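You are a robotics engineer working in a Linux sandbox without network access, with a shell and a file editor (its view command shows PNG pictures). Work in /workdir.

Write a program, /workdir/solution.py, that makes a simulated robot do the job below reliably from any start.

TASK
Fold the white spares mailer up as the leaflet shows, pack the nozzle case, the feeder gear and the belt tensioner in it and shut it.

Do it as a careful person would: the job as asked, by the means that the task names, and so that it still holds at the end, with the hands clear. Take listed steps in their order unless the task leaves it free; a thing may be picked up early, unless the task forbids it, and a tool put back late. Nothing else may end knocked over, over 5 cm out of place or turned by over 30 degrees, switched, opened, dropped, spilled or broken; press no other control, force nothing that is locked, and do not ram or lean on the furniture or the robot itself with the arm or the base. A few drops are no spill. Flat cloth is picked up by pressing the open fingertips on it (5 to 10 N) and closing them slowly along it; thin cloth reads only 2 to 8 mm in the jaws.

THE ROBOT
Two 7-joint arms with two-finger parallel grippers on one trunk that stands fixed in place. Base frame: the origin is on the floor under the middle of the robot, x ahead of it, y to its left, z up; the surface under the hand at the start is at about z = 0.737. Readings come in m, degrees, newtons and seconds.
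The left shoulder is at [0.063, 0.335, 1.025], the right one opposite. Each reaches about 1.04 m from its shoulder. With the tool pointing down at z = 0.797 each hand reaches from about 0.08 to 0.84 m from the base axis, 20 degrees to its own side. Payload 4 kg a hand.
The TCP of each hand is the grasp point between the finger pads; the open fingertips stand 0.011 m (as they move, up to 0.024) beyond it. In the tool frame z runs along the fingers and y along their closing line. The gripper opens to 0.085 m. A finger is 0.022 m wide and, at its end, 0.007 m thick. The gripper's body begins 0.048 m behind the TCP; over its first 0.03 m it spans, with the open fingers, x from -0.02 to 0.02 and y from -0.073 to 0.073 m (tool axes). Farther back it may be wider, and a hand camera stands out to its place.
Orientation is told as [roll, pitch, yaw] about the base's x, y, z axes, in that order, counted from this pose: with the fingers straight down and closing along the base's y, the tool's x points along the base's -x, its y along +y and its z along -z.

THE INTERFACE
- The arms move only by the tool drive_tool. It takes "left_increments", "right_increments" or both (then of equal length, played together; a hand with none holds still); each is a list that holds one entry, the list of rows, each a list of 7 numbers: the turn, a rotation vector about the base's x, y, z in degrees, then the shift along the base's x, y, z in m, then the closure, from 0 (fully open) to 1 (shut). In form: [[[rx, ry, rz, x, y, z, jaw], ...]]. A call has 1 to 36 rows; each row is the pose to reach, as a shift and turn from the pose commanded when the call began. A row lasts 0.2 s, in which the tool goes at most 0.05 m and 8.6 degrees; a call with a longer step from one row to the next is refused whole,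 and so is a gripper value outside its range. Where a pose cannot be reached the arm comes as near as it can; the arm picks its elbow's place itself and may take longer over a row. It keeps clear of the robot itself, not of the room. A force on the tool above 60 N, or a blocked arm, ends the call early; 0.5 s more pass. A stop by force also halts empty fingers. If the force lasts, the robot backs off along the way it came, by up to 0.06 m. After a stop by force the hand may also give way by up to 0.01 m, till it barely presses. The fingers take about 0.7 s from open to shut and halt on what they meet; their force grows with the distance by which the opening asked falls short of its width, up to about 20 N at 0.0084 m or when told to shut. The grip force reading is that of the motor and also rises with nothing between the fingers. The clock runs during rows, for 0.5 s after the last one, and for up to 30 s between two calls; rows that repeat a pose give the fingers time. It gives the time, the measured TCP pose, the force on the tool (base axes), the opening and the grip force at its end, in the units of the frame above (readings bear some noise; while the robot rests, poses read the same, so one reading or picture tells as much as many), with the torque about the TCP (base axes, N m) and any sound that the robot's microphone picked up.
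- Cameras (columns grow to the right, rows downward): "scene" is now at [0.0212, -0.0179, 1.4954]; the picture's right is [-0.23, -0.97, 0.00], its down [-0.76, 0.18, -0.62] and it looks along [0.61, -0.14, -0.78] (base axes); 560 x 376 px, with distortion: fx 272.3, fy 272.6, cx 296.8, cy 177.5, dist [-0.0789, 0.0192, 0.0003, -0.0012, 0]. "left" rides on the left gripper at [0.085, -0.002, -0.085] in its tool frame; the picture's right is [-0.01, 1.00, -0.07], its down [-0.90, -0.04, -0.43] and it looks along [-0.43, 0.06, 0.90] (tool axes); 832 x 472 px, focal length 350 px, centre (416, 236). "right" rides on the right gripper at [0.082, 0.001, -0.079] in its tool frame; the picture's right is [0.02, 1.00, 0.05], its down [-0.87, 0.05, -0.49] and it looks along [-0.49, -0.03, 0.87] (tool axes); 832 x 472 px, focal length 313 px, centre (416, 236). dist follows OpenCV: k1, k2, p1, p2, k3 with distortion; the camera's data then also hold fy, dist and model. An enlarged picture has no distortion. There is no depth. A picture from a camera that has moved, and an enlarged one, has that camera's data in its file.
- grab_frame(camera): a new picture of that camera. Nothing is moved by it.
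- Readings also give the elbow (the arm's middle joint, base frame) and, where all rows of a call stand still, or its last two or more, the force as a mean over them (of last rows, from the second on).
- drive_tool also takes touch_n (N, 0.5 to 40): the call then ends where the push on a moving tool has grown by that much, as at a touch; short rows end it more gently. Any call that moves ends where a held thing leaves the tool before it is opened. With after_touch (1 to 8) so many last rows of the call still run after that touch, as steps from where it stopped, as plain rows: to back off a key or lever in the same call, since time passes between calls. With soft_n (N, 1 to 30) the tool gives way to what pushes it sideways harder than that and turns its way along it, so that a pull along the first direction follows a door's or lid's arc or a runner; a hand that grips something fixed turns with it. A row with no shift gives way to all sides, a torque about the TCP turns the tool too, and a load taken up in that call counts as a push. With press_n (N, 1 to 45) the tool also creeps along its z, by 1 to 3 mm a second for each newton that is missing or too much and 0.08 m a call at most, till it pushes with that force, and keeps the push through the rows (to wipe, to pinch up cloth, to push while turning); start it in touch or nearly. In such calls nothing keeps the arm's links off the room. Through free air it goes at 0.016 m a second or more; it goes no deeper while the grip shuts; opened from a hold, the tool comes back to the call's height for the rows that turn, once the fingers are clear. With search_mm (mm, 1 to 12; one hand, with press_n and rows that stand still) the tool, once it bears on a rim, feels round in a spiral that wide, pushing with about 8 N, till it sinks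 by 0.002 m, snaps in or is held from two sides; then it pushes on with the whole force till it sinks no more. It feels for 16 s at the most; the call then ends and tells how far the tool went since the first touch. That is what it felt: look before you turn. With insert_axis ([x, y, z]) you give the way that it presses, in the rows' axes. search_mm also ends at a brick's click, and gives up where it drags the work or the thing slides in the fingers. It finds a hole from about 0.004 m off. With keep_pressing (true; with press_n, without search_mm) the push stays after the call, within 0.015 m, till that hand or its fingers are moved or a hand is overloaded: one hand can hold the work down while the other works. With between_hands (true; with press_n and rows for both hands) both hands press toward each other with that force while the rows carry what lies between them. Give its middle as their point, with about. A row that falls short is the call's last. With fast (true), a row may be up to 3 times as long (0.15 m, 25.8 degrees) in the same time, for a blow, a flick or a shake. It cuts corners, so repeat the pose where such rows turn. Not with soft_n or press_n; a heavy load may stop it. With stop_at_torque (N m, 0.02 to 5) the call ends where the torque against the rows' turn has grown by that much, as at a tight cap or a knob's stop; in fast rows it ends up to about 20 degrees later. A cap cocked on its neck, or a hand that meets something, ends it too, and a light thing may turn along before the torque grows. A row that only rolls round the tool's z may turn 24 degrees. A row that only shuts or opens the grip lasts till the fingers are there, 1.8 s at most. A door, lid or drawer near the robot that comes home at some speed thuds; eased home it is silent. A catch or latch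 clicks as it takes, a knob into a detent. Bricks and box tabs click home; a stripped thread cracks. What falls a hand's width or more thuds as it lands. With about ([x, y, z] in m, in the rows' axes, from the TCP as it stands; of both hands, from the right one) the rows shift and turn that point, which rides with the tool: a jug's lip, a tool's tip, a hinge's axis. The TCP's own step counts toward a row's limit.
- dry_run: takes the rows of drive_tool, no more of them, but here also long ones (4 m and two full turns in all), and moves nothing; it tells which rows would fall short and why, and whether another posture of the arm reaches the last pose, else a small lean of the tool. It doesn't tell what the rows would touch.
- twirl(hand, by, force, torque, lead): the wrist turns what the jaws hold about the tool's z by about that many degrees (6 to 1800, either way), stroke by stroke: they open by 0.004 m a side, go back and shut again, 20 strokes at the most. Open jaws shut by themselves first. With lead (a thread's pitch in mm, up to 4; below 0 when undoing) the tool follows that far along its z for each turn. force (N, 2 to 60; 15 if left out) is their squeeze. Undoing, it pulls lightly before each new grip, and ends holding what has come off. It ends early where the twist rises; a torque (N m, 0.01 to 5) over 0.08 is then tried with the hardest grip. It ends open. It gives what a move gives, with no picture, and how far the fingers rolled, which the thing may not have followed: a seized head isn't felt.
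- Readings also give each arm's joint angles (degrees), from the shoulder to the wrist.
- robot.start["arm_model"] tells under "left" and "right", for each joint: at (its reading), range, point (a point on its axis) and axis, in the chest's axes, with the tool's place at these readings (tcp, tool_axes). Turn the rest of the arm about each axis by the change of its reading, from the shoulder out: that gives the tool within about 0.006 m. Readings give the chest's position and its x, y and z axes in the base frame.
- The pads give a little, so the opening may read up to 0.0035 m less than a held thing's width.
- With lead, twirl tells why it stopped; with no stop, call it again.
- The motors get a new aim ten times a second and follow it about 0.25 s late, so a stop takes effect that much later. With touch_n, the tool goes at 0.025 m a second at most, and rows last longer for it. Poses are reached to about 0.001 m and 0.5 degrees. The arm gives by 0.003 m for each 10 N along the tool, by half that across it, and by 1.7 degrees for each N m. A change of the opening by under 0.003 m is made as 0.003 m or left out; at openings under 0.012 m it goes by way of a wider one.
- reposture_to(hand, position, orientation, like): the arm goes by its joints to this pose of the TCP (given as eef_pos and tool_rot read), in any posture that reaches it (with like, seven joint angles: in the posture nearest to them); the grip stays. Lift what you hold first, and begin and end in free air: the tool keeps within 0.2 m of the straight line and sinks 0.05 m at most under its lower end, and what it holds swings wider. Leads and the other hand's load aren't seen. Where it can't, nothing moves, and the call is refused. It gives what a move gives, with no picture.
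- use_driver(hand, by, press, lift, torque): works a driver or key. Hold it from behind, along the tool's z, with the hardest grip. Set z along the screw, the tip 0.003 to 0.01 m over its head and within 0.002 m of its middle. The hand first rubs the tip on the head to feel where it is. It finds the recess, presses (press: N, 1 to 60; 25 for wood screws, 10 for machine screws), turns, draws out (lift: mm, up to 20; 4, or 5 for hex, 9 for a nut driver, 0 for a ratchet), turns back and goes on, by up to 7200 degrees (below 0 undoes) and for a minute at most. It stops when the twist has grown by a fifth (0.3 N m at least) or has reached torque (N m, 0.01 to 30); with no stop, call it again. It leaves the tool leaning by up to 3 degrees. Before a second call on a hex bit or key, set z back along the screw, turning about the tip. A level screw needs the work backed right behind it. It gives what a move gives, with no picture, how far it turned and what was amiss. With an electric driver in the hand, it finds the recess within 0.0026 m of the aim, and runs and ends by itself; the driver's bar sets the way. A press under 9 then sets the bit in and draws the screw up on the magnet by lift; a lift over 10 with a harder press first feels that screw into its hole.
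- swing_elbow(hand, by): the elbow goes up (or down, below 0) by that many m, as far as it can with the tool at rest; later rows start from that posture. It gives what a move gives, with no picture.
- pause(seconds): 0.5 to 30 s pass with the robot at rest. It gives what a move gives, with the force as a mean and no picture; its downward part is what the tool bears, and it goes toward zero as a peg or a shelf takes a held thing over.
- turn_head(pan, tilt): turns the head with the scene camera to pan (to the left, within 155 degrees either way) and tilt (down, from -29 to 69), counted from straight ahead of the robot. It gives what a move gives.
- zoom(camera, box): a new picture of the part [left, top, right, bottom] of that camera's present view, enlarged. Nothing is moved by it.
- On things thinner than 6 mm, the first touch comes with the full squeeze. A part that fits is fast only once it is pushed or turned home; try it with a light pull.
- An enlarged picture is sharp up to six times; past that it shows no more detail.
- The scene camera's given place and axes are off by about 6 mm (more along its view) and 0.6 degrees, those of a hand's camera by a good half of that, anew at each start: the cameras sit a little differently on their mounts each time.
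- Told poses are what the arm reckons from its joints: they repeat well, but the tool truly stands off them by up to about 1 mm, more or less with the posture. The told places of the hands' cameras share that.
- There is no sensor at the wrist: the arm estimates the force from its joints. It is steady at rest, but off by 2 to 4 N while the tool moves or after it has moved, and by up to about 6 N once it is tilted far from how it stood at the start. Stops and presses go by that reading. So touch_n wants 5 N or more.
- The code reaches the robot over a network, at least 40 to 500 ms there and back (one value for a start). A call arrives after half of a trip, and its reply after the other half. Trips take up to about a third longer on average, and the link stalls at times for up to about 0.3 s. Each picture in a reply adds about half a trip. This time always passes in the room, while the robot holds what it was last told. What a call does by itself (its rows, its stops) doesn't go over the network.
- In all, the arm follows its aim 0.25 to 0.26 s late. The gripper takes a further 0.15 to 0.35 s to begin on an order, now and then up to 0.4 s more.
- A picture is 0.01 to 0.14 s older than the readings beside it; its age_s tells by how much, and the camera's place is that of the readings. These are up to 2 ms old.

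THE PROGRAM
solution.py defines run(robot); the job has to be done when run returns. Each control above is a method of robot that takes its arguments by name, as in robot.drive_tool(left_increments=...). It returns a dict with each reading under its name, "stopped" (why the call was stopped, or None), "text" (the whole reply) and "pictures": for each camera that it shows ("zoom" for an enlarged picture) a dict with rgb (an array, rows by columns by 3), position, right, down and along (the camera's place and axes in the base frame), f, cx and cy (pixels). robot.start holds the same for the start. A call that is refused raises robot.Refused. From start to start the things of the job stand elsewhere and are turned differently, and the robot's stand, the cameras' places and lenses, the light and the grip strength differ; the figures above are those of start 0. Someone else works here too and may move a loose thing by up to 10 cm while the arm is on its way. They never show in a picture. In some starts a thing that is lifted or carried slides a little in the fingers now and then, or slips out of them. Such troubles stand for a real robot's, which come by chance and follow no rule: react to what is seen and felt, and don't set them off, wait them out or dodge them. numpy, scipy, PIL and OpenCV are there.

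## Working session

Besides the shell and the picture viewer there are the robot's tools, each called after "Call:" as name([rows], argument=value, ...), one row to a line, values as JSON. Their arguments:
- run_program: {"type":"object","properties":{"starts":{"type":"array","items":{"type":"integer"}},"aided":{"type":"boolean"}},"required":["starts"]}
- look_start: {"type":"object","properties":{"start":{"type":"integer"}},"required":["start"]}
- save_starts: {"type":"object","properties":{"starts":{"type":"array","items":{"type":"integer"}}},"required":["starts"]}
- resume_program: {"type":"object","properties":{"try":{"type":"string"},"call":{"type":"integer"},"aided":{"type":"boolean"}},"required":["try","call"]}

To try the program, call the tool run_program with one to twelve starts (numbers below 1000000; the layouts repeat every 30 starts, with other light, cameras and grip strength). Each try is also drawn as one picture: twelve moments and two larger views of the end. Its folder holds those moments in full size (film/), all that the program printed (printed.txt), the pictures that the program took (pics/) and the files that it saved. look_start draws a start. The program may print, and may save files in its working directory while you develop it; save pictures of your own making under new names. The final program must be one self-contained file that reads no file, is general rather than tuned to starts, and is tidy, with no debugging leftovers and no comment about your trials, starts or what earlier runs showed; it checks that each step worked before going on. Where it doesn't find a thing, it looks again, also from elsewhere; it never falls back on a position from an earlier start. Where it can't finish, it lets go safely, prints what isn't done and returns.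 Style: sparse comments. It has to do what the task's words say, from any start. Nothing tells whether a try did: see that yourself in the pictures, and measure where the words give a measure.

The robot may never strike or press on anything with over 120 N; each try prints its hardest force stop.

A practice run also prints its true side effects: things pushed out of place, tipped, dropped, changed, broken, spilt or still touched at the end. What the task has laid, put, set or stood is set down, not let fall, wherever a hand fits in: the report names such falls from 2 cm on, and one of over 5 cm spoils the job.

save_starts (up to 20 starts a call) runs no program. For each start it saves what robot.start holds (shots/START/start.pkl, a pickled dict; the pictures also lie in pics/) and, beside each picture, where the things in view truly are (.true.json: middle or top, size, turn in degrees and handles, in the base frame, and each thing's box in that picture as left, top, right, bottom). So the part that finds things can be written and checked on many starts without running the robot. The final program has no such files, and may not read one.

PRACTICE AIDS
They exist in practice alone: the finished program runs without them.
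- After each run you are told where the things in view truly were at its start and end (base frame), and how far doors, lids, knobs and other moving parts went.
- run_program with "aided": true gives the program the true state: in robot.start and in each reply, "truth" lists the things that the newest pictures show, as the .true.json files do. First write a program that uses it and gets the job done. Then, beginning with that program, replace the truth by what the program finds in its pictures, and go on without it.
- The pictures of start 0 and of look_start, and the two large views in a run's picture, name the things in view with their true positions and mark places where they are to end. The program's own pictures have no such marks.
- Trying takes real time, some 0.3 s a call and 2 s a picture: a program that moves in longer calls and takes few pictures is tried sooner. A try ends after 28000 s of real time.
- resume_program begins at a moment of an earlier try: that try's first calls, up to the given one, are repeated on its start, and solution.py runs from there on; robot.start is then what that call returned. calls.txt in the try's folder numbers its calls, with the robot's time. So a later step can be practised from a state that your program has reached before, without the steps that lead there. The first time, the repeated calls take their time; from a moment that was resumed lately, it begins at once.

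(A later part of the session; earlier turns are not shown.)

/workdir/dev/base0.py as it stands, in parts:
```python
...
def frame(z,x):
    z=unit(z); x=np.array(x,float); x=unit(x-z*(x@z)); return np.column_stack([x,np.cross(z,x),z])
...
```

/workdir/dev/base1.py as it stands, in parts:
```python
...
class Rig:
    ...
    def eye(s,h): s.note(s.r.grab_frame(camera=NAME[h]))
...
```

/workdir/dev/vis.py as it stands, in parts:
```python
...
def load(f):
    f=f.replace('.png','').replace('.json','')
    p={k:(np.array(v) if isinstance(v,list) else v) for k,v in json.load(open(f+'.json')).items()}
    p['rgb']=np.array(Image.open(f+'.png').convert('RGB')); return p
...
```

```bash
mkdir -p /workdir/src && cd /workdir/src && cat > a_geom.py <<'E'
"""Fold the spares mailer, pack the three spares in it and shut it.

Lengths are in mm and angles in degrees. In the mailer's frame the origin lies on the table under
the middle of its floor, x runs to its right side wall and y to its lid.
"""
import itertools

import cv2
import numpy as np
from scipy.ndimage import map_coordinates
from scipy.optimize import least_squares
from scipy.spatial.transform import Rotation

RIGHT, LEFT = 1, -1
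NAME = {RIGHT: "right", LEFT: "left"}
UP = np.array([0.0, 0.0, 1.0])


class Trouble(Exception):
    """A step did not go as planned."""


def cs(angle):
    return np.cos(np.radians(angle)), np.sin(np.radians(angle))


def wrap(angle, low=-180):
    return (angle - low) % 360 + low


def unit(v):
    v = np.asarray(v, float)
    return v / np.maximum(np.linalg.norm(v, axis=-1, keepdims=True), 1e-9)


def rotation(vector):
    return Rotation.from_rotvec(np.radians(vector)).as_matrix()


def rotvec(matrix):
    return np.degrees(Rotation.from_matrix(matrix).as_rotvec())


def ramp(x, *knots):
    """Gives a function that interpolates, at x, the values that it is handed for the knots."""
    return lambda *values: np.interp(x, knots, values)


class Frame:
    """A frame on the table; unturned, its y points away from the robot."""

    def __init__(self, x, y, z, turn=0.0):
        self.origin, self.turn = np.array([x, y, z], float), turn
        self.axes = rotation(UP * (turn - 90))

    def to_base(self, p):
        return np.asarray(p, float) @ self.axes.T + self.origin

    def from_base(self, p):
        return (np.asarray(p, float) - self.origin) @ self.axes


# ---------------------------------------------------------------- the mailer's cut

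HALF_CARD = 1.5


def rectangle(x0, x1, y0, y1):
    return [(x0, y0), (x1, y0), (x1, y1), (x0, y1)]


def cut_pattern():
    """For each panel: parent, a point on its crease, the way away from the crease, outline."""
    tuck = [(77, 219), (77, 260), (71, 275), (55, 281.5)]
    ear = [(90, 54.5), (132, 54.5), (136, 58.5), (136, 101.5), (112, 116), (90, 117.5)]
    inner = [(169, -48.6), (234.4, -45.5), (234.4, 45.5), (169, 48.6)]
    wing = [(82.3, 123), (110, 137), (130, 157), (141, 178), (141, 191.5), (82.3, 212.5)]
    panels = {
        "floor": (None, (0, 0), (0, 0), rectangle(-93, 93, -51.5, 51.5)),
        "front": ("floor", (0, -51.5), (0, -1), rectangle(-90, 90, -119.5, -51.5)),
        "back": ("floor", (0, 51.5), (0, 1), rectangle(-90, 90, 51.5, 120.5)),
        "lid": ("back", (0, 120.5), (0, 1), rectangle(-82.3, 82.3, 120.5, 219)),
        "tuck": ("lid", (0, 219), (0, 1), tuck + [(-x, y) for x, y in tuck[::-1]]),
    }
    for h, side in NAME.items():
        for name, parent, crease, outline, flip in (
                ("front ear", "front", 90, ear, -1),
                ("back ear", "back", 90, ear, 1),
                ("outer", "floor", 93, rectangle(93, 162, -52.5, 52.5), 1),
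                ("top", side + " outer", 162, rectangle(162, 169, -50, 50), 1),
                ("inner", side + " top", 169, inner, 1),
                ("wing", "lid", 82.3, wing, 1)):
            outline = [(h * x, flip * y) for x, y in outline][::h * flip]
            panels[f"{side} {name}"] = (parent, (h * crease, 0), (h, 0), outline)
    return panels


PANELS = cut_pattern()


def panel_poses(angles):
    """Rotations and shifts that take the panels from the flat cut to the folded mailer."""
    poses = {None: (np.eye(3), UP * HALF_CARD)}
    for name, (parent, crease, away, _) in PANELS.items():
        fold = rotation(np.array([away[1], -away[0], 0]) * angles.get(name, 0))
        pivot = np.array([*crease, 0.0])
        turn, shift = poses[parent]
        poses[name] = turn @ fold, shift + turn @ (pivot - fold @ pivot)
    return tuple(np.array([poses[name][i] for name in PANELS]) for i in (0, 1))


E
cat > b_move.py <<'E'
# ---------------------------------------------------------------- arms and hands

DOWNWARD = np.diag([-1.0, 1.0, -1.0])
POSE = ("x", "y", "z", "out", "back", "camera", "gap")
SHUT_FINGERS = np.array([(x, s * y, z) for x in (-11, 11) for s in (-1, 1)
                         for y, z in ((5, 0), (12.5, -7), (12.5, -22))])


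def tip_length(gap):
    """How far the fingertips stand beyond the TCP at this opening."""
    return np.sqrt(57.15 ** 2 - (gap / 2 - 5.48) ** 2) - 32.89


def attitude(out, back, camera):
    return rotation([-back, out, 0]) @ rotation(UP * (camera - 180)) @ DOWNWARD


def mirrored(pose, h):
    pose = np.array(pose, float)
    if h == LEFT:
        pose[[0, 3, 5]] = -pose[0], -pose[3], 180 - pose[5]
    return pose


def touching(point, normal, *lean):
    """The pose in which shut fingers lie against a card that has this middle point and normal."""
    normal = np.array(normal, float)
    stand_off = HALF_CARD - (SHUT_FINGERS @ attitude(*lean).T @ normal).min()
    return [*(point + normal * stand_off), *lean, 0]


class Arm:
    def __init__(self, start, h):
        model = start["arm_model"][NAME[h]]
        chest, origin = np.array(start["chest axes"]), np.array(start["chest position"])
        self.zero, self.limits = np.array(model["at"]), np.array(model["range"])
        self.points = (model["point"] @ chest + origin) * 1000
        self.axes = unit(model["axis"]) @ chest
        self.tcp = (model["tcp"] @ chest + origin) * 1000
        self.tool = (model["tool_axes"] @ chest).T

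    def forward(self, joints):
        turn, shift, points, axes = np.eye(3), np.zeros(3), [], []
        steps = rotation(self.axes * (joints - self.zero)[:, None])
        for point, axis, step in zip(self.points, self.axes, steps):
            points.append(turn @ point + shift)
            axes.append(turn @ axis)
            turn, shift = turn @ step, shift + turn @ (point - step @ point)
        return turn @ self.tcp + shift, turn @ self.tool, np.array(points), np.array(axes)

    def posture(self, tcp, tool):
        """Elbow-up joint angles for a pose, and whether they reach it with room to spare."""
        rest, weight = np.array([0, 40, 0, 75, 0, 60, 0.0]), np.array([0, .06, .3, .06, .15, .15, .03])
        joints, wrist = rest.copy(), tcp - 310 * tool[:, 2] - self.points[0]
        joints[0] = np.degrees(np.arctan2(wrist[1], wrist[0])) * self.axes[0, 2]
        _, turn, _, axes = self.forward(joints)
        joints[6] = np.degrees(np.arctan2(np.cross(turn[:, 0], tool[:, 0]) @ axes[6], turn[:, 0] @ tool[:, 0]))
        for i in range(50):
            place, turn, points, axes = self.forward(joints)
            error = np.r_[tcp - place, 300 * np.radians(rotvec(tool @ turn.T))]
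            jacobian = np.vstack([np.cross(axes, place - points).T, 300 * axes.T])
            inverse = jacobian.T @ np.linalg.inv(jacobian @ jacobian.T + 100 * np.eye(6))
            step = np.degrees(inverse @ error)
            if i < 42:
                step += (np.eye(7) - inverse @ jacobian) @ (weight * (rest - joints))
            joints = np.clip(wrap(joints + step * 15 / max(15, abs(step).max())), *self.limits.T)
        return joints, np.linalg.norm(error) < 1 and joints[3] > 25 and abs(joints[6]) < 160


class Hands:
    """Moves the hands through poses given in a frame on the table.

    A pose is the place of the fingertips, the hand's lean outward and backward, the side that its
    camera faces (0 outward, 90 away from the robot) and the gap. The left hand's are mirrored in x.
    """

    def __init__(self, robot, frame):
        self.robot, self.frame, self.now = robot, frame, dict(robot.start)
        self.arms = {h: Arm(robot.start, h) for h in NAME}
        self.aim = {h: self.measured(h) for h in NAME}
        self.gap = {h: min(85, self.width(h)) for h in NAME}
        self.clicked = False

    def note(self, reply):
        self.now.update(reply)
        self.clicked |= "click" in str(reply.get("heard"))
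        return reply

    def measured(self, h):
        turn = Rotation.from_euler("xyz", self.now[NAME[h] + "_tool_rot"], degrees=True)
        return np.array(self.now[NAME[h] + "_eef_pos"]) * 1000, turn.as_matrix() @ DOWNWARD

    def width(self, h):
        return self.now[NAME[h] + "_width"] * 1000

    def joints(self, h):
        return np.array(self.now[NAME[h] + "_joint angles"])

    def tool_pose(self, h, pose):
        pose = mirrored(pose, h)
        tool = self.frame.axes @ attitude(*pose[3:6])
        return self.frame.to_base(pose[:3]) - tool[:, 2] * tip_length(pose[6]), tool

    def pose(self, h, measured=False):
        tcp, tool = self.measured(h) if measured else self.aim[h]
        tip = self.frame.from_base(tcp + tool[:, 2] * tip_length(self.gap[h]))
        tool = self.frame.axes.T @ tool
        out, back = unit(-tool[:2, 2]) * np.degrees(np.arccos(np.clip(-tool[2, 2], -1, 1)))
        side = rotation([back, -out, 0]) @ tool[:, 0]
        pose = mirrored([*tip, out, back, np.degrees(np.arctan2(side[1], side[0])), self.gap[h]], h)
        pose[5] = wrap(pose[5], -56)
        return pose

    def reaches(self, h, pose):
        return self.arms[h].posture(*self.tool_pose(h, pose))[1]

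    def rows(self, ways, step):
        """Fills in rows between way points: whole poses, their first values, or dicts of changes."""
        rows = {h: [self.pose(h)] for h in ways}
        for points in zip(*ways.values()):
            goals, count = {}, 1
            for h, point in zip(ways, points):
                changes = point if isinstance(point, dict) else dict(zip(POSE, point))
                goals[h] = np.array([changes.get(key, old) for key, old in zip(POSE, rows[h][-1])])
                d = goals[h] - rows[h][-1]
                count = max(count, np.linalg.norm(d[:3]) / step, (np.hypot(*d[3:5]) + abs(d[5])) / 8)
            for h in ways:
                rows[h].extend(np.linspace(rows[h][-1], goals[h], int(np.ceil(count)) + 1)[1:])
        return {h: poses[1:] for h, poses in rows.items()}

    def move(self, ways, step=35, **options):
        rows = self.rows(ways, step)
        while any(rows.values()):
            increments = {}
            for h, poses in rows.items():
                (start, facing), listed = self.aim[h], []
                for pose in poses[:36]:
                    tcp, tool = self.aim[h] = self.tool_pose(h, pose)
                    self.gap[h] = float(np.clip(pose[6], 0, 85))
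                    listed.append(np.r_[rotvec(tool @ facing.T), (tcp - start) / 1000, 1 - self.gap[h] / 85].tolist())
                increments[NAME[h] + "_increments"] = [listed]
            reply = self.note(self.robot.drive_tool(**increments, **options))
            stopped, done = reply["stopped"] or ("out of reach" if "out of reach" in reply["text"] else ""), 36
            if stopped:
                self.aim.update({h: self.measured(h) for h in ways})
                if "as was asked" in stopped:
                    return False
                if "left the tool" not in stopped:
                    raise Trouble("a move ended early: " + stopped)
                told = reply["text"].partition("stopped in row ")[2].split()
                done = int(told[0]) - 1 if told else 0
            rows = {h: poses[done:] for h, poses in rows.items()}
        return True

    def go(self, h, *points, step=35, **changes):
        self.move({h: [*points, changes] if changes else points}, step)

    def wait(self, seconds):
        self.note(self.robot.pause(seconds=seconds))

    def feel_down(self, h, lowest):
        """Lowers the hand till it touches, and gives the height of its fingertips."""
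        if self.move({h: [dict(z=lowest)]}, step=1.2, touch_n=7):
            raise Trouble("felt nothing where the table should be")
        self.wait(0.5)
        return self.pose(h, measured=True)[2]

    def reposture(self, h, pose):
        tcp, tool = self.tool_pose(h, [*pose[:6], self.gap[h]])
        angles = Rotation.from_matrix(tool @ DOWNWARD).as_euler("xyz", degrees=True)
        self.note(self.robot.reposture_to(hand=NAME[h], position=(tcp / 1000).tolist(), orientation=angles.tolist(),
                                          like=self.arms[h].posture(tcp, tool)[0].tolist()))
        self.aim[h] = tcp, tool

    def unwind(self, h):
        """In free air: restores the usual posture where the wrist has flipped."""
        joints = self.joints(h)
        if abs(joints[2]) > 60 or abs(joints[4]) > 80 or joints[5] < 0:
            self.reposture(h, self.pose(h))
        elif np.linalg.norm(self.measured(h)[0] - self.aim[h][0]) > 1.5:
            self.aim[h] = self.measured(h)

    def bodies(self):
        """Balls (x, y, z, radius) that cover both arms."""
        balls = []
        for h in NAME:
            points = self.arms[h].forward(self.joints(h))[2]
            (tcp, tool), half = self.measured(h), self.width(h) / 2
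            chain = [points[1], points[3], points[5], tcp - 125 * tool[:, 2]]
            balls += [[*p, 58] for a, b in zip(chain, chain[1:]) for p in np.linspace(a, b, 9)]
            parts = [(80, 0, -100, 36), (50, 0, -150, 50), (-42, 0, -100, 28), (0, 0, -75, 45)]
            for s in (-1, 1):
                parts += [(0, s * 50, -55, 30), (0, s * (half + 15), -18, 22), (0, s * (half + 5), 8, 17)]
            balls += [[*(tcp + tool @ part[:3]), part[3]] for part in parts]
        return np.array(balls)


E
grep -h -o -E "stopped[^']{0,160}" /workdir/runs/0*/printed.txt | sort | uniq -c | sort -rn | head -5; python3 -c "
import pickle
s=pickle.load(open('/workdir/shots/21/start.pkl','rb')); print(list(s)); print({k:(v if k!='rgb' else v.shape) for k,v in s['pictures']['scene'].items()}); print(s['text'][:300])"; cat /workdir/runs/034_start21/pics/357_zoom.json
```

```text
      4 stopped
      1 stopped: stopped in row 8 (right hand): the force on the tool changed by as much as was asked; the commanded pose now lies on the row
      1 stopped: stopped in row 13 (right hand): the force on the tool changed by as much as was asked; the commanded pose now lies on the row
      1 stopped: stopped in row 12 (left hand): the force on the tool changed by as much as was asked; the commanded pose now lies on the row
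      1 stopped in row 8 (right hand): the force on the tool changed by as much as was asked; the commanded pose now lies on the row
['stopped', 'text', 'time_s', 'left_eef_pos', 'left_tool_rot', 'left_contact_force', 'left_moment', 'left_width', 'left_grasp_force', 'left_joint angles', 'left_elbow', 'right_eef_pos', 'right_tool_rot', 'right_contact_force', 'right_moment', 'right_width', 'right_grasp_force', 'right_joint angles', 'right_elbow', 'chest position', 'chest axes', 'head pan, tilt', 'pictures', 'arm_model']
{'position': array([ 0.0172, -0.0213,  1.4916]), 'right': array([-0.279 , -0.9603,  0.    ]), 'down': array([-0.7792,  0.2264, -0.5845]), 'along': array([ 0.5613, -0.1631, -0.8114]), 'f': 315.0, 'cx': 296.8, 'cy': 182.3, 'fy': 315.3, 'dist': array([-0.0541,  0.0028,  0.0002, -0.0006,  0.    ]), 'model': 'radial', 'age_s': 0.029, 'rgb': (376, 560, 3)}
time_s: 0.0
left_eef_pos: [0.536, 0.0866, 0.9978]
left_tool_rot: [-0.1, 0.0, 0.0]
left_contact_force: [0.0, 0.0, 0.0]
left_moment: [0.0, 0.0, 0.0]
left_width: 0.0853
left_grasp_force: 0.0
left_joint angles: [10.9, 36.3, -30.4, 69.3, 17.7, 78.9, 140.2]
left_elbow: [0.303, 0.289, 1.3659]
right_eef_pos
{"position": [0.0173, -0.0213, 1.4916], "right": [-0.279, -0.9603, 0.0], "down": [-0.7792, 0.2264, -0.5845], "along": [0.5613, -0.1631, -0.8114], "f": 1157.4, "cx": 528.9, "cy": 287.5, "age_s": 0.016}
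```

```bash
cd /workdir && ls -la . src dev && cat src/a_geom.py && cat src/b_move.py
```

```text
.:
total 68
drwxr-xr-x  8 agent agent  4096 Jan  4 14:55 .
drwxr-xr-x 22 root  root   4096 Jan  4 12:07 ..
drwxr-xr-x  2 agent agent  4096 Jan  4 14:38 dev
drwxr-xr-x  2 agent agent  4096 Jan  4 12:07 pics
drwxr-xr-x 34 agent agent  4096 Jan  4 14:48 runs
drwxr-xr-x 32 agent agent  4096 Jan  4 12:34 shots
-rw-r--r--  1 agent agent 25464 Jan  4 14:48 solution.py
drwxr-xr-x  2 agent agent  4096 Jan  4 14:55 src
drwxr-xr-x  3 agent agent  4096 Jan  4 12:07 start0

dev:
total 10680
drwxr-xr-x 2 agent agent    4096 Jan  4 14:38 .
drwxr-xr-x 8 agent agent    4096 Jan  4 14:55 ..
-rw-r--r-- 1 agent agent    7980 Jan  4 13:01 base0.py
-rw-r--r-- 1 agent agent    5490 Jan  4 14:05 base1.py
-rw-r--r-- 1 agent agent     924 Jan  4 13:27 c1.py
-rw-r--r-- 1 agent agent     791 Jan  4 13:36 c2.py
-rw-r--r-- 1 agent agent    1105 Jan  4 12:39 e1.py
-rw-r--r-- 1 agent agent    1061 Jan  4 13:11 e10.py
-rw-r--r-- 1 agent agent     924 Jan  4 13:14 e11.py
-rw-r--r-- 1 agent agent     795 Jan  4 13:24 e12.py
-rw-r--r-- 1 agent agent    1209 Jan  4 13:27 e13.py
-rw-r--r-- 1 agent agent     784 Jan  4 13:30 e14.py
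-rw-r--r-- 1 agent agent    1537 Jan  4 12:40 e2.py
-rw-r--r-- 1 agent agent    1034 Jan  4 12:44 e3.py
-rw-r--r-- 1 agent agent    1824 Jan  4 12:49 e4.py
-rw-r--r-- 1 agent agent    1301 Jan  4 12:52 e5.py
-rw-r--r-- 1 agent agent    1050 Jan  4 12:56 e6.py
-rw-r--r-- 1 agent agent    1144 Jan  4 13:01 e7.py
-rw-r--r-- 1 agent agent     984 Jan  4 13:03 e8.py
-rw-r--r-- 1 agent agent    1366 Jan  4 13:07 e9.py
-rw-r--r-- 1 agent agent     612 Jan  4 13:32 edges.json
-rw-r--r-- 1 agent agent    1400 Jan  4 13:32 edges.py
-rw-r--r-- 1 agent agent    6064 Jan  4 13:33 geo.py
-rwxr-xr-x 1 agent agent     360 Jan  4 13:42 last.sh
-rw-r--r-- 1 agent agent  562429 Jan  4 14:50 m.png
-rw-r--r-- 1 agent agent 1900363 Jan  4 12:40 m2.png
-rwxr-xr-x 1 agent agent     356 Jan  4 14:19 mk.sh
-rw-r--r-- 1 agent agent    1635 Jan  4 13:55 model.py
-rw-r--r-- 1 agent agent     637 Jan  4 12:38 mont.py
-rw-r--r-- 1 agent agent 2820166 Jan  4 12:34 scenes0.png
-rw-r--r-- 1 agent agent 2672964 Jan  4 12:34 scenes1.png
-rw-r--r-- 1 agent agent 2828964 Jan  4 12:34 scenes2.png
-rw-r--r-- 1 agent agent   10187 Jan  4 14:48 steps.py
-rw-r--r-- 1 agent agent     947 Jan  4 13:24 tables.py
-rw-r--r-- 1 agent agent     993 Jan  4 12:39 vis.py

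src:
total 24
drwxr-xr-x 2 agent agent 4096 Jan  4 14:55 .
drwxr-xr-x 8 agent agent 4096 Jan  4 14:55 ..
-rw-r--r-- 1 agent agent 3847 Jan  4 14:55 a_geom.py
-rw-r--r-- 1 agent agent 9444 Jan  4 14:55 b_move.py
"""Fold the spares mailer, pack the three spares in it and shut it.

Lengths are in mm and angles in degrees. In the mailer's frame the origin lies on the table under
the middle of its floor, x runs to its right side wall and y to its lid.
"""
import itertools

import cv2
import numpy as np
from scipy.ndimage import map_coordinates
from scipy.optimize import least_squares
from scipy.spatial.transform import Rotation

RIGHT, LEFT = 1, -1
NAME = {RIGHT: "right", LEFT: "left"}
UP = np.array([0.0, 0.0, 1.0])


class Trouble(Exception):
    """A step did not go as planned."""


def cs(angle):
    return np.cos(np.radians(angle)), np.sin(np.radians(angle))


def wrap(angle, low=-180):
    return (angle - low) % 360 + low


def unit(v):
    v = np.asarray(v, float)
    return v / np.maximum(np.linalg.norm(v, axis=-1, keepdims=True), 1e-9)


def rotation(vector):
    return Rotation.from_rotvec(np.radians(vector)).as_matrix()


def rotvec(matrix):
    return np.degrees(Rotation.from_matrix(matrix).as_rotvec())


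def ramp(x, *knots):
    """Gives a function that interpolates, at x, the values that it is handed for the knots."""
    return lambda *values: np.interp(x, knots, values)


class Frame:
    """A frame on the table; unturned, its y points away from the robot."""

    def __init__(self, x, y, z, turn=0.0):
        self.origin, self.turn = np.array([x, y, z], float), turn
        self.axes = rotation(UP * (turn - 90))

    def to_base(self, p):
        return np.asarray(p, float) @ self.axes.T + self.origin

    def from_base(self, p):
        return (np.asarray(p, float) - self.origin) @ self.axes


# ---------------------------------------------------------------- the mailer's cut

HALF_CARD = 1.5


def rectangle(x0, x1, y0, y1):
    return [(x0, y0), (x1, y0), (x1, y1), (x0, y1)]


def cut_pattern():
    """For each panel: parent, a point on its crease, the way away from the crease, outline."""
    tuck = [(77, 219), (77, 260), (71, 275), (55, 281.5)]
    ear = [(90, 54.5), (132, 54.5), (136, 58.5), (136, 101.5), (112, 116), (90, 117.5)]
    inner = [(169, -48.6), (234.4, -45.5), (234.4, 45.5), (169, 48.6)]
    wing = [(82.3, 123), (110, 137), (130, 157), (141, 178), (141, 191.5), (82.3, 212.5)]
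    panels = {
        "floor": (None, (0, 0), (0, 0), rectangle(-93, 93, -51.5, 51.5)),
        "front": ("floor", (0, -51.5), (0, -1), rectangle(-90, 90, -119.5, -51.5)),
        "back": ("floor", (0, 51.5), (0, 1), rectangle(-90, 90, 51.5, 120.5)),
        "lid": ("back", (0, 120.5), (0, 1), rectangle(-82.3, 82.3, 120.5, 219)),
        "tuck": ("lid", (0, 219), (0, 1), tuck + [(-x, y) for x, y in tuck[::-1]]),
    }
    for h, side in NAME.items():
        for name, parent, crease, outline, flip in (
                ("front ear", "front", 90, ear, -1),
                ("back ear", "back", 90, ear, 1),
                ("outer", "floor", 93, rectangle(93, 162, -52.5, 52.5), 1),
                ("top", side + " outer", 162, rectangle(162, 169, -50, 50), 1),
                ("inner", side + " top", 169, inner, 1),
                ("wing", "lid", 82.3, wing, 1)):
            outline = [(h * x, flip * y) for x, y in outline][::h * flip]
            panels[f"{side} {name}"] = (parent, (h * crease, 0), (h, 0), outline)
    return panels


PANELS = cut_pattern()


def panel_poses(angles):
    """Rotations and shifts that take the panels from the flat cut to the folded mailer."""
    poses = {None: (np.eye(3), UP * HALF_CARD)}
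    for name, (parent, crease, away, _) in PANELS.items():
        fold = rotation(np.array([away[1], -away[0], 0]) * angles.get(name, 0))
        pivot = np.array([*crease, 0.0])
        turn, shift = poses[parent]
        poses[name] = turn @ fold, shift + turn @ (pivot - fold @ pivot)
    return tuple(np.array([poses[name][i] for name in PANELS]) for i in (0, 1))


# ---------------------------------------------------------------- arms and hands

DOWNWARD = np.diag([-1.0, 1.0, -1.0])
POSE = ("x", "y", "z", "out", "back", "camera", "gap")
SHUT_FINGERS = np.array([(x, s * y, z) for x in (-11, 11) for s in (-1, 1)
                         for y, z in ((5, 0), (12.5, -7), (12.5, -22))])


def tip_length(gap):
    """How far the fingertips stand beyond the TCP at this opening."""
    return np.sqrt(57.15 ** 2 - (gap / 2 - 5.48) ** 2) - 32.89


def attitude(out, back, camera):
    return rotation([-back, out, 0]) @ rotation(UP * (camera - 180)) @ DOWNWARD


def mirrored(pose, h):
    pose = np.array(pose, float)
    if h == LEFT:
        pose[[0, 3, 5]] = -pose[0], -pose[3], 180 - pose[5]
    return pose


def touching(point, normal, *lean):
    """The pose in which shut fingers lie against a card that has this middle point and normal."""
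    normal = np.array(normal, float)
    stand_off = HALF_CARD - (SHUT_FINGERS @ attitude(*lean).T @ normal).min()
    return [*(point + normal * stand_off), *lean, 0]


class Arm:
    def __init__(self, start, h):
        model = start["arm_model"][NAME[h]]
        chest, origin = np.array(start["chest axes"]), np.array(start["chest position"])
        self.zero, self.limits = np.array(model["at"]), np.array(model["range"])
        self.points = (model["point"] @ chest + origin) * 1000
        self.axes = unit(model["axis"]) @ chest
        self.tcp = (model["tcp"] @ chest + origin) * 1000
        self.tool = (model["tool_axes"] @ chest).T

    def forward(self, joints):
        turn, shift, points, axes = np.eye(3), np.zeros(3), [], []
        steps = rotation(self.axes * (joints - self.zero)[:, None])
        for point, axis, step in zip(self.points, self.axes, steps):
            points.append(turn @ point + shift)
            axes.append(turn @ axis)
            turn, shift = turn @ step, shift + turn @ (point - step @ point)
        return turn @ self.tcp + shift, turn @ self.tool, np.array(points), np.array(axes)

    def posture(self, tcp, tool):
        """Elbow-up joint angles for a pose, and whether they reach it with room to spare."""
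        rest, weight = np.array([0, 40, 0, 75, 0, 60, 0.0]), np.array([0, .06, .3, .06, .15, .15, .03])
        joints, wrist = rest.copy(), tcp - 310 * tool[:, 2] - self.points[0]
        joints[0] = np.degrees(np.arctan2(wrist[1], wrist[0])) * self.axes[0, 2]
        _, turn, _, axes = self.forward(joints)
        joints[6] = np.degrees(np.arctan2(np.cross(turn[:, 0], tool[:, 0]) @ axes[6], turn[:, 0] @ tool[:, 0]))
        for i in range(50):
            place, turn, points, axes = self.forward(joints)
            error = np.r_[tcp - place, 300 * np.radians(rotvec(tool @ turn.T))]
            jacobian = np.vstack([np.cross(axes, place - points).T, 300 * axes.T])
            inverse = jacobian.T @ np.linalg.inv(jacobian @ jacobian.T + 100 * np.eye(6))
            step = np.degrees(inverse @ error)
            if i < 42:
                step += (np.eye(7) - inverse @ jacobian) @ (weight * (rest - joints))
            joints = np.clip(wrap(joints + step * 15 / max(15, abs(step).max())), *self.limits.T)
        return joints, np.linalg.norm(error) < 1 and joints[3] > 25 and abs(joints[6]) < 160


class Hands:
    """Moves the hands through poses given in a frame on the table.

    A pose is the place of the fingertips, the hand's lean outward and backward, the side that its
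    camera faces (0 outward, 90 away from the robot) and the gap. The left hand's are mirrored in x.
    """

    def __init__(self, robot, frame):
        self.robot, self.frame, self.now = robot, frame, dict(robot.start)
        self.arms = {h: Arm(robot.start, h) for h in NAME}
        self.aim = {h: self.measured(h) for h in NAME}
        self.gap = {h: min(85, self.width(h)) for h in NAME}
        self.clicked = False

    def note(self, reply):
        self.now.update(reply)
        self.clicked |= "click" in str(reply.get("heard"))
        return reply

    def measured(self, h):
        turn = Rotation.from_euler("xyz", self.now[NAME[h] + "_tool_rot"], degrees=True)
        return np.array(self.now[NAME[h] + "_eef_pos"]) * 1000, turn.as_matrix() @ DOWNWARD

    def width(self, h):
        return self.now[NAME[h] + "_width"] * 1000

    def joints(self, h):
        return np.array(self.now[NAME[h] + "_joint angles"])

    def tool_pose(self, h, pose):
        pose = mirrored(pose, h)
        tool = self.frame.axes @ attitude(*pose[3:6])
        return self.frame.to_base(pose[:3]) - tool[:, 2] * tip_length(pose[6]), tool

    def pose(self, h, measured=False):
        tcp, tool = self.measured(h) if measured else self.aim[h]
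        tip = self.frame.from_base(tcp + tool[:, 2] * tip_length(self.gap[h]))
        tool = self.frame.axes.T @ tool
        out, back = unit(-tool[:2, 2]) * np.degrees(np.arccos(np.clip(-tool[2, 2], -1, 1)))
        side = rotation([back, -out, 0]) @ tool[:, 0]
        pose = mirrored([*tip, out, back, np.degrees(np.arctan2(side[1], side[0])), self.gap[h]], h)
        pose[5] = wrap(pose[5], -56)
        return pose

    def reaches(self, h, pose):
        return self.arms[h].posture(*self.tool_pose(h, pose))[1]

    def rows(self, ways, step):
        """Fills in rows between way points: whole poses, their first values, or dicts of changes."""
        rows = {h: [self.pose(h)] for h in ways}
        for points in zip(*ways.values()):
            goals, count = {}, 1
            for h, point in zip(ways, points):
                changes = point if isinstance(point, dict) else dict(zip(POSE, point))
                goals[h] = np.array([changes.get(key, old) for key, old in zip(POSE, rows[h][-1])])
                d = goals[h] - rows[h][-1]
                count = max(count, np.linalg.norm(d[:3]) / step, (np.hypot(*d[3:5]) + abs(d[5])) / 8)
            for h in ways:
                rows[h].extend(np.linspace(rows[h][-1], goals[h], int(np.ceil(count)) + 1)[1:])
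        return {h: poses[1:] for h, poses in rows.items()}

    def move(self, ways, step=35, **options):
        rows = self.rows(ways, step)
        while any(rows.values()):
            increments = {}
            for h, poses in rows.items():
                (start, facing), listed = self.aim[h], []
                for pose in poses[:36]:
                    tcp, tool = self.aim[h] = self.tool_pose(h, pose)
                    self.gap[h] = float(np.clip(pose[6], 0, 85))
                    listed.append(np.r_[rotvec(tool @ facing.T), (tcp - start) / 1000, 1 - self.gap[h] / 85].tolist())
                increments[NAME[h] + "_increments"] = [listed]
            reply = self.note(self.robot.drive_tool(**increments, **options))
            stopped, done = reply["stopped"] or ("out of reach" if "out of reach" in reply["text"] else ""), 36
            if stopped:
                self.aim.update({h: self.measured(h) for h in ways})
                if "as was asked" in stopped:
                    return False
                if "left the tool" not in stopped:
                    raise Trouble("a move ended early: " + stopped)
                told = reply["text"].partition("stopped in row ")[2].split()
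                done = int(told[0]) - 1 if told else 0
            rows = {h: poses[done:] for h, poses in rows.items()}
        return True

    def go(self, h, *points, step=35, **changes):
        self.move({h: [*points, changes] if changes else points}, step)

    def wait(self, seconds):
        self.note(self.robot.pause(seconds=seconds))

    def feel_down(self, h, lowest):
        """Lowers the hand till it touches, and gives the height of its fingertips."""
        if self.move({h: [dict(z=lowest)]}, step=1.2, touch_n=7):
            raise Trouble("felt nothing where the table should be")
        self.wait(0.5)
        return self.pose(h, measured=True)[2]

    def reposture(self, h, pose):
        tcp, tool = self.tool_pose(h, [*pose[:6], self.gap[h]])
        angles = Rotation.from_matrix(tool @ DOWNWARD).as_euler("xyz", degrees=True)
        self.note(self.robot.reposture_to(hand=NAME[h], position=(tcp / 1000).tolist(), orientation=angles.tolist(),
                                          like=self.arms[h].posture(tcp, tool)[0].tolist()))
        self.aim[h] = tcp, tool

    def unwind(self, h):
        """In free air: restores the usual posture where the wrist has flipped."""
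        joints = self.joints(h)
        if abs(joints[2]) > 60 or abs(joints[4]) > 80 or joints[5] < 0:
            self.reposture(h, self.pose(h))
        elif np.linalg.norm(self.measured(h)[0] - self.aim[h][0]) > 1.5:
            self.aim[h] = self.measured(h)

    def bodies(self):
        """Balls (x, y, z, radius) that cover both arms."""
        balls = []
        for h in NAME:
            points = self.arms[h].forward(self.joints(h))[2]
            (tcp, tool), half = self.measured(h), self.width(h) / 2
            chain = [points[1], points[3], points[5], tcp - 125 * tool[:, 2]]
            balls += [[*p, 58] for a, b in zip(chain, chain[1:]) for p in np.linspace(a, b, 9)]
            parts = [(80, 0, -100, 36), (50, 0, -150, 50), (-42, 0, -100, 28), (0, 0, -75, 45)]
            for s in (-1, 1):
                parts += [(0, s * 50, -55, 30), (0, s * (half + 15), -18, 22), (0, s * (half + 5), 8, 17)]
            balls += [[*(tcp + tool @ part[:3]), part[3]] for part in parts]
        return np.array(balls)
```

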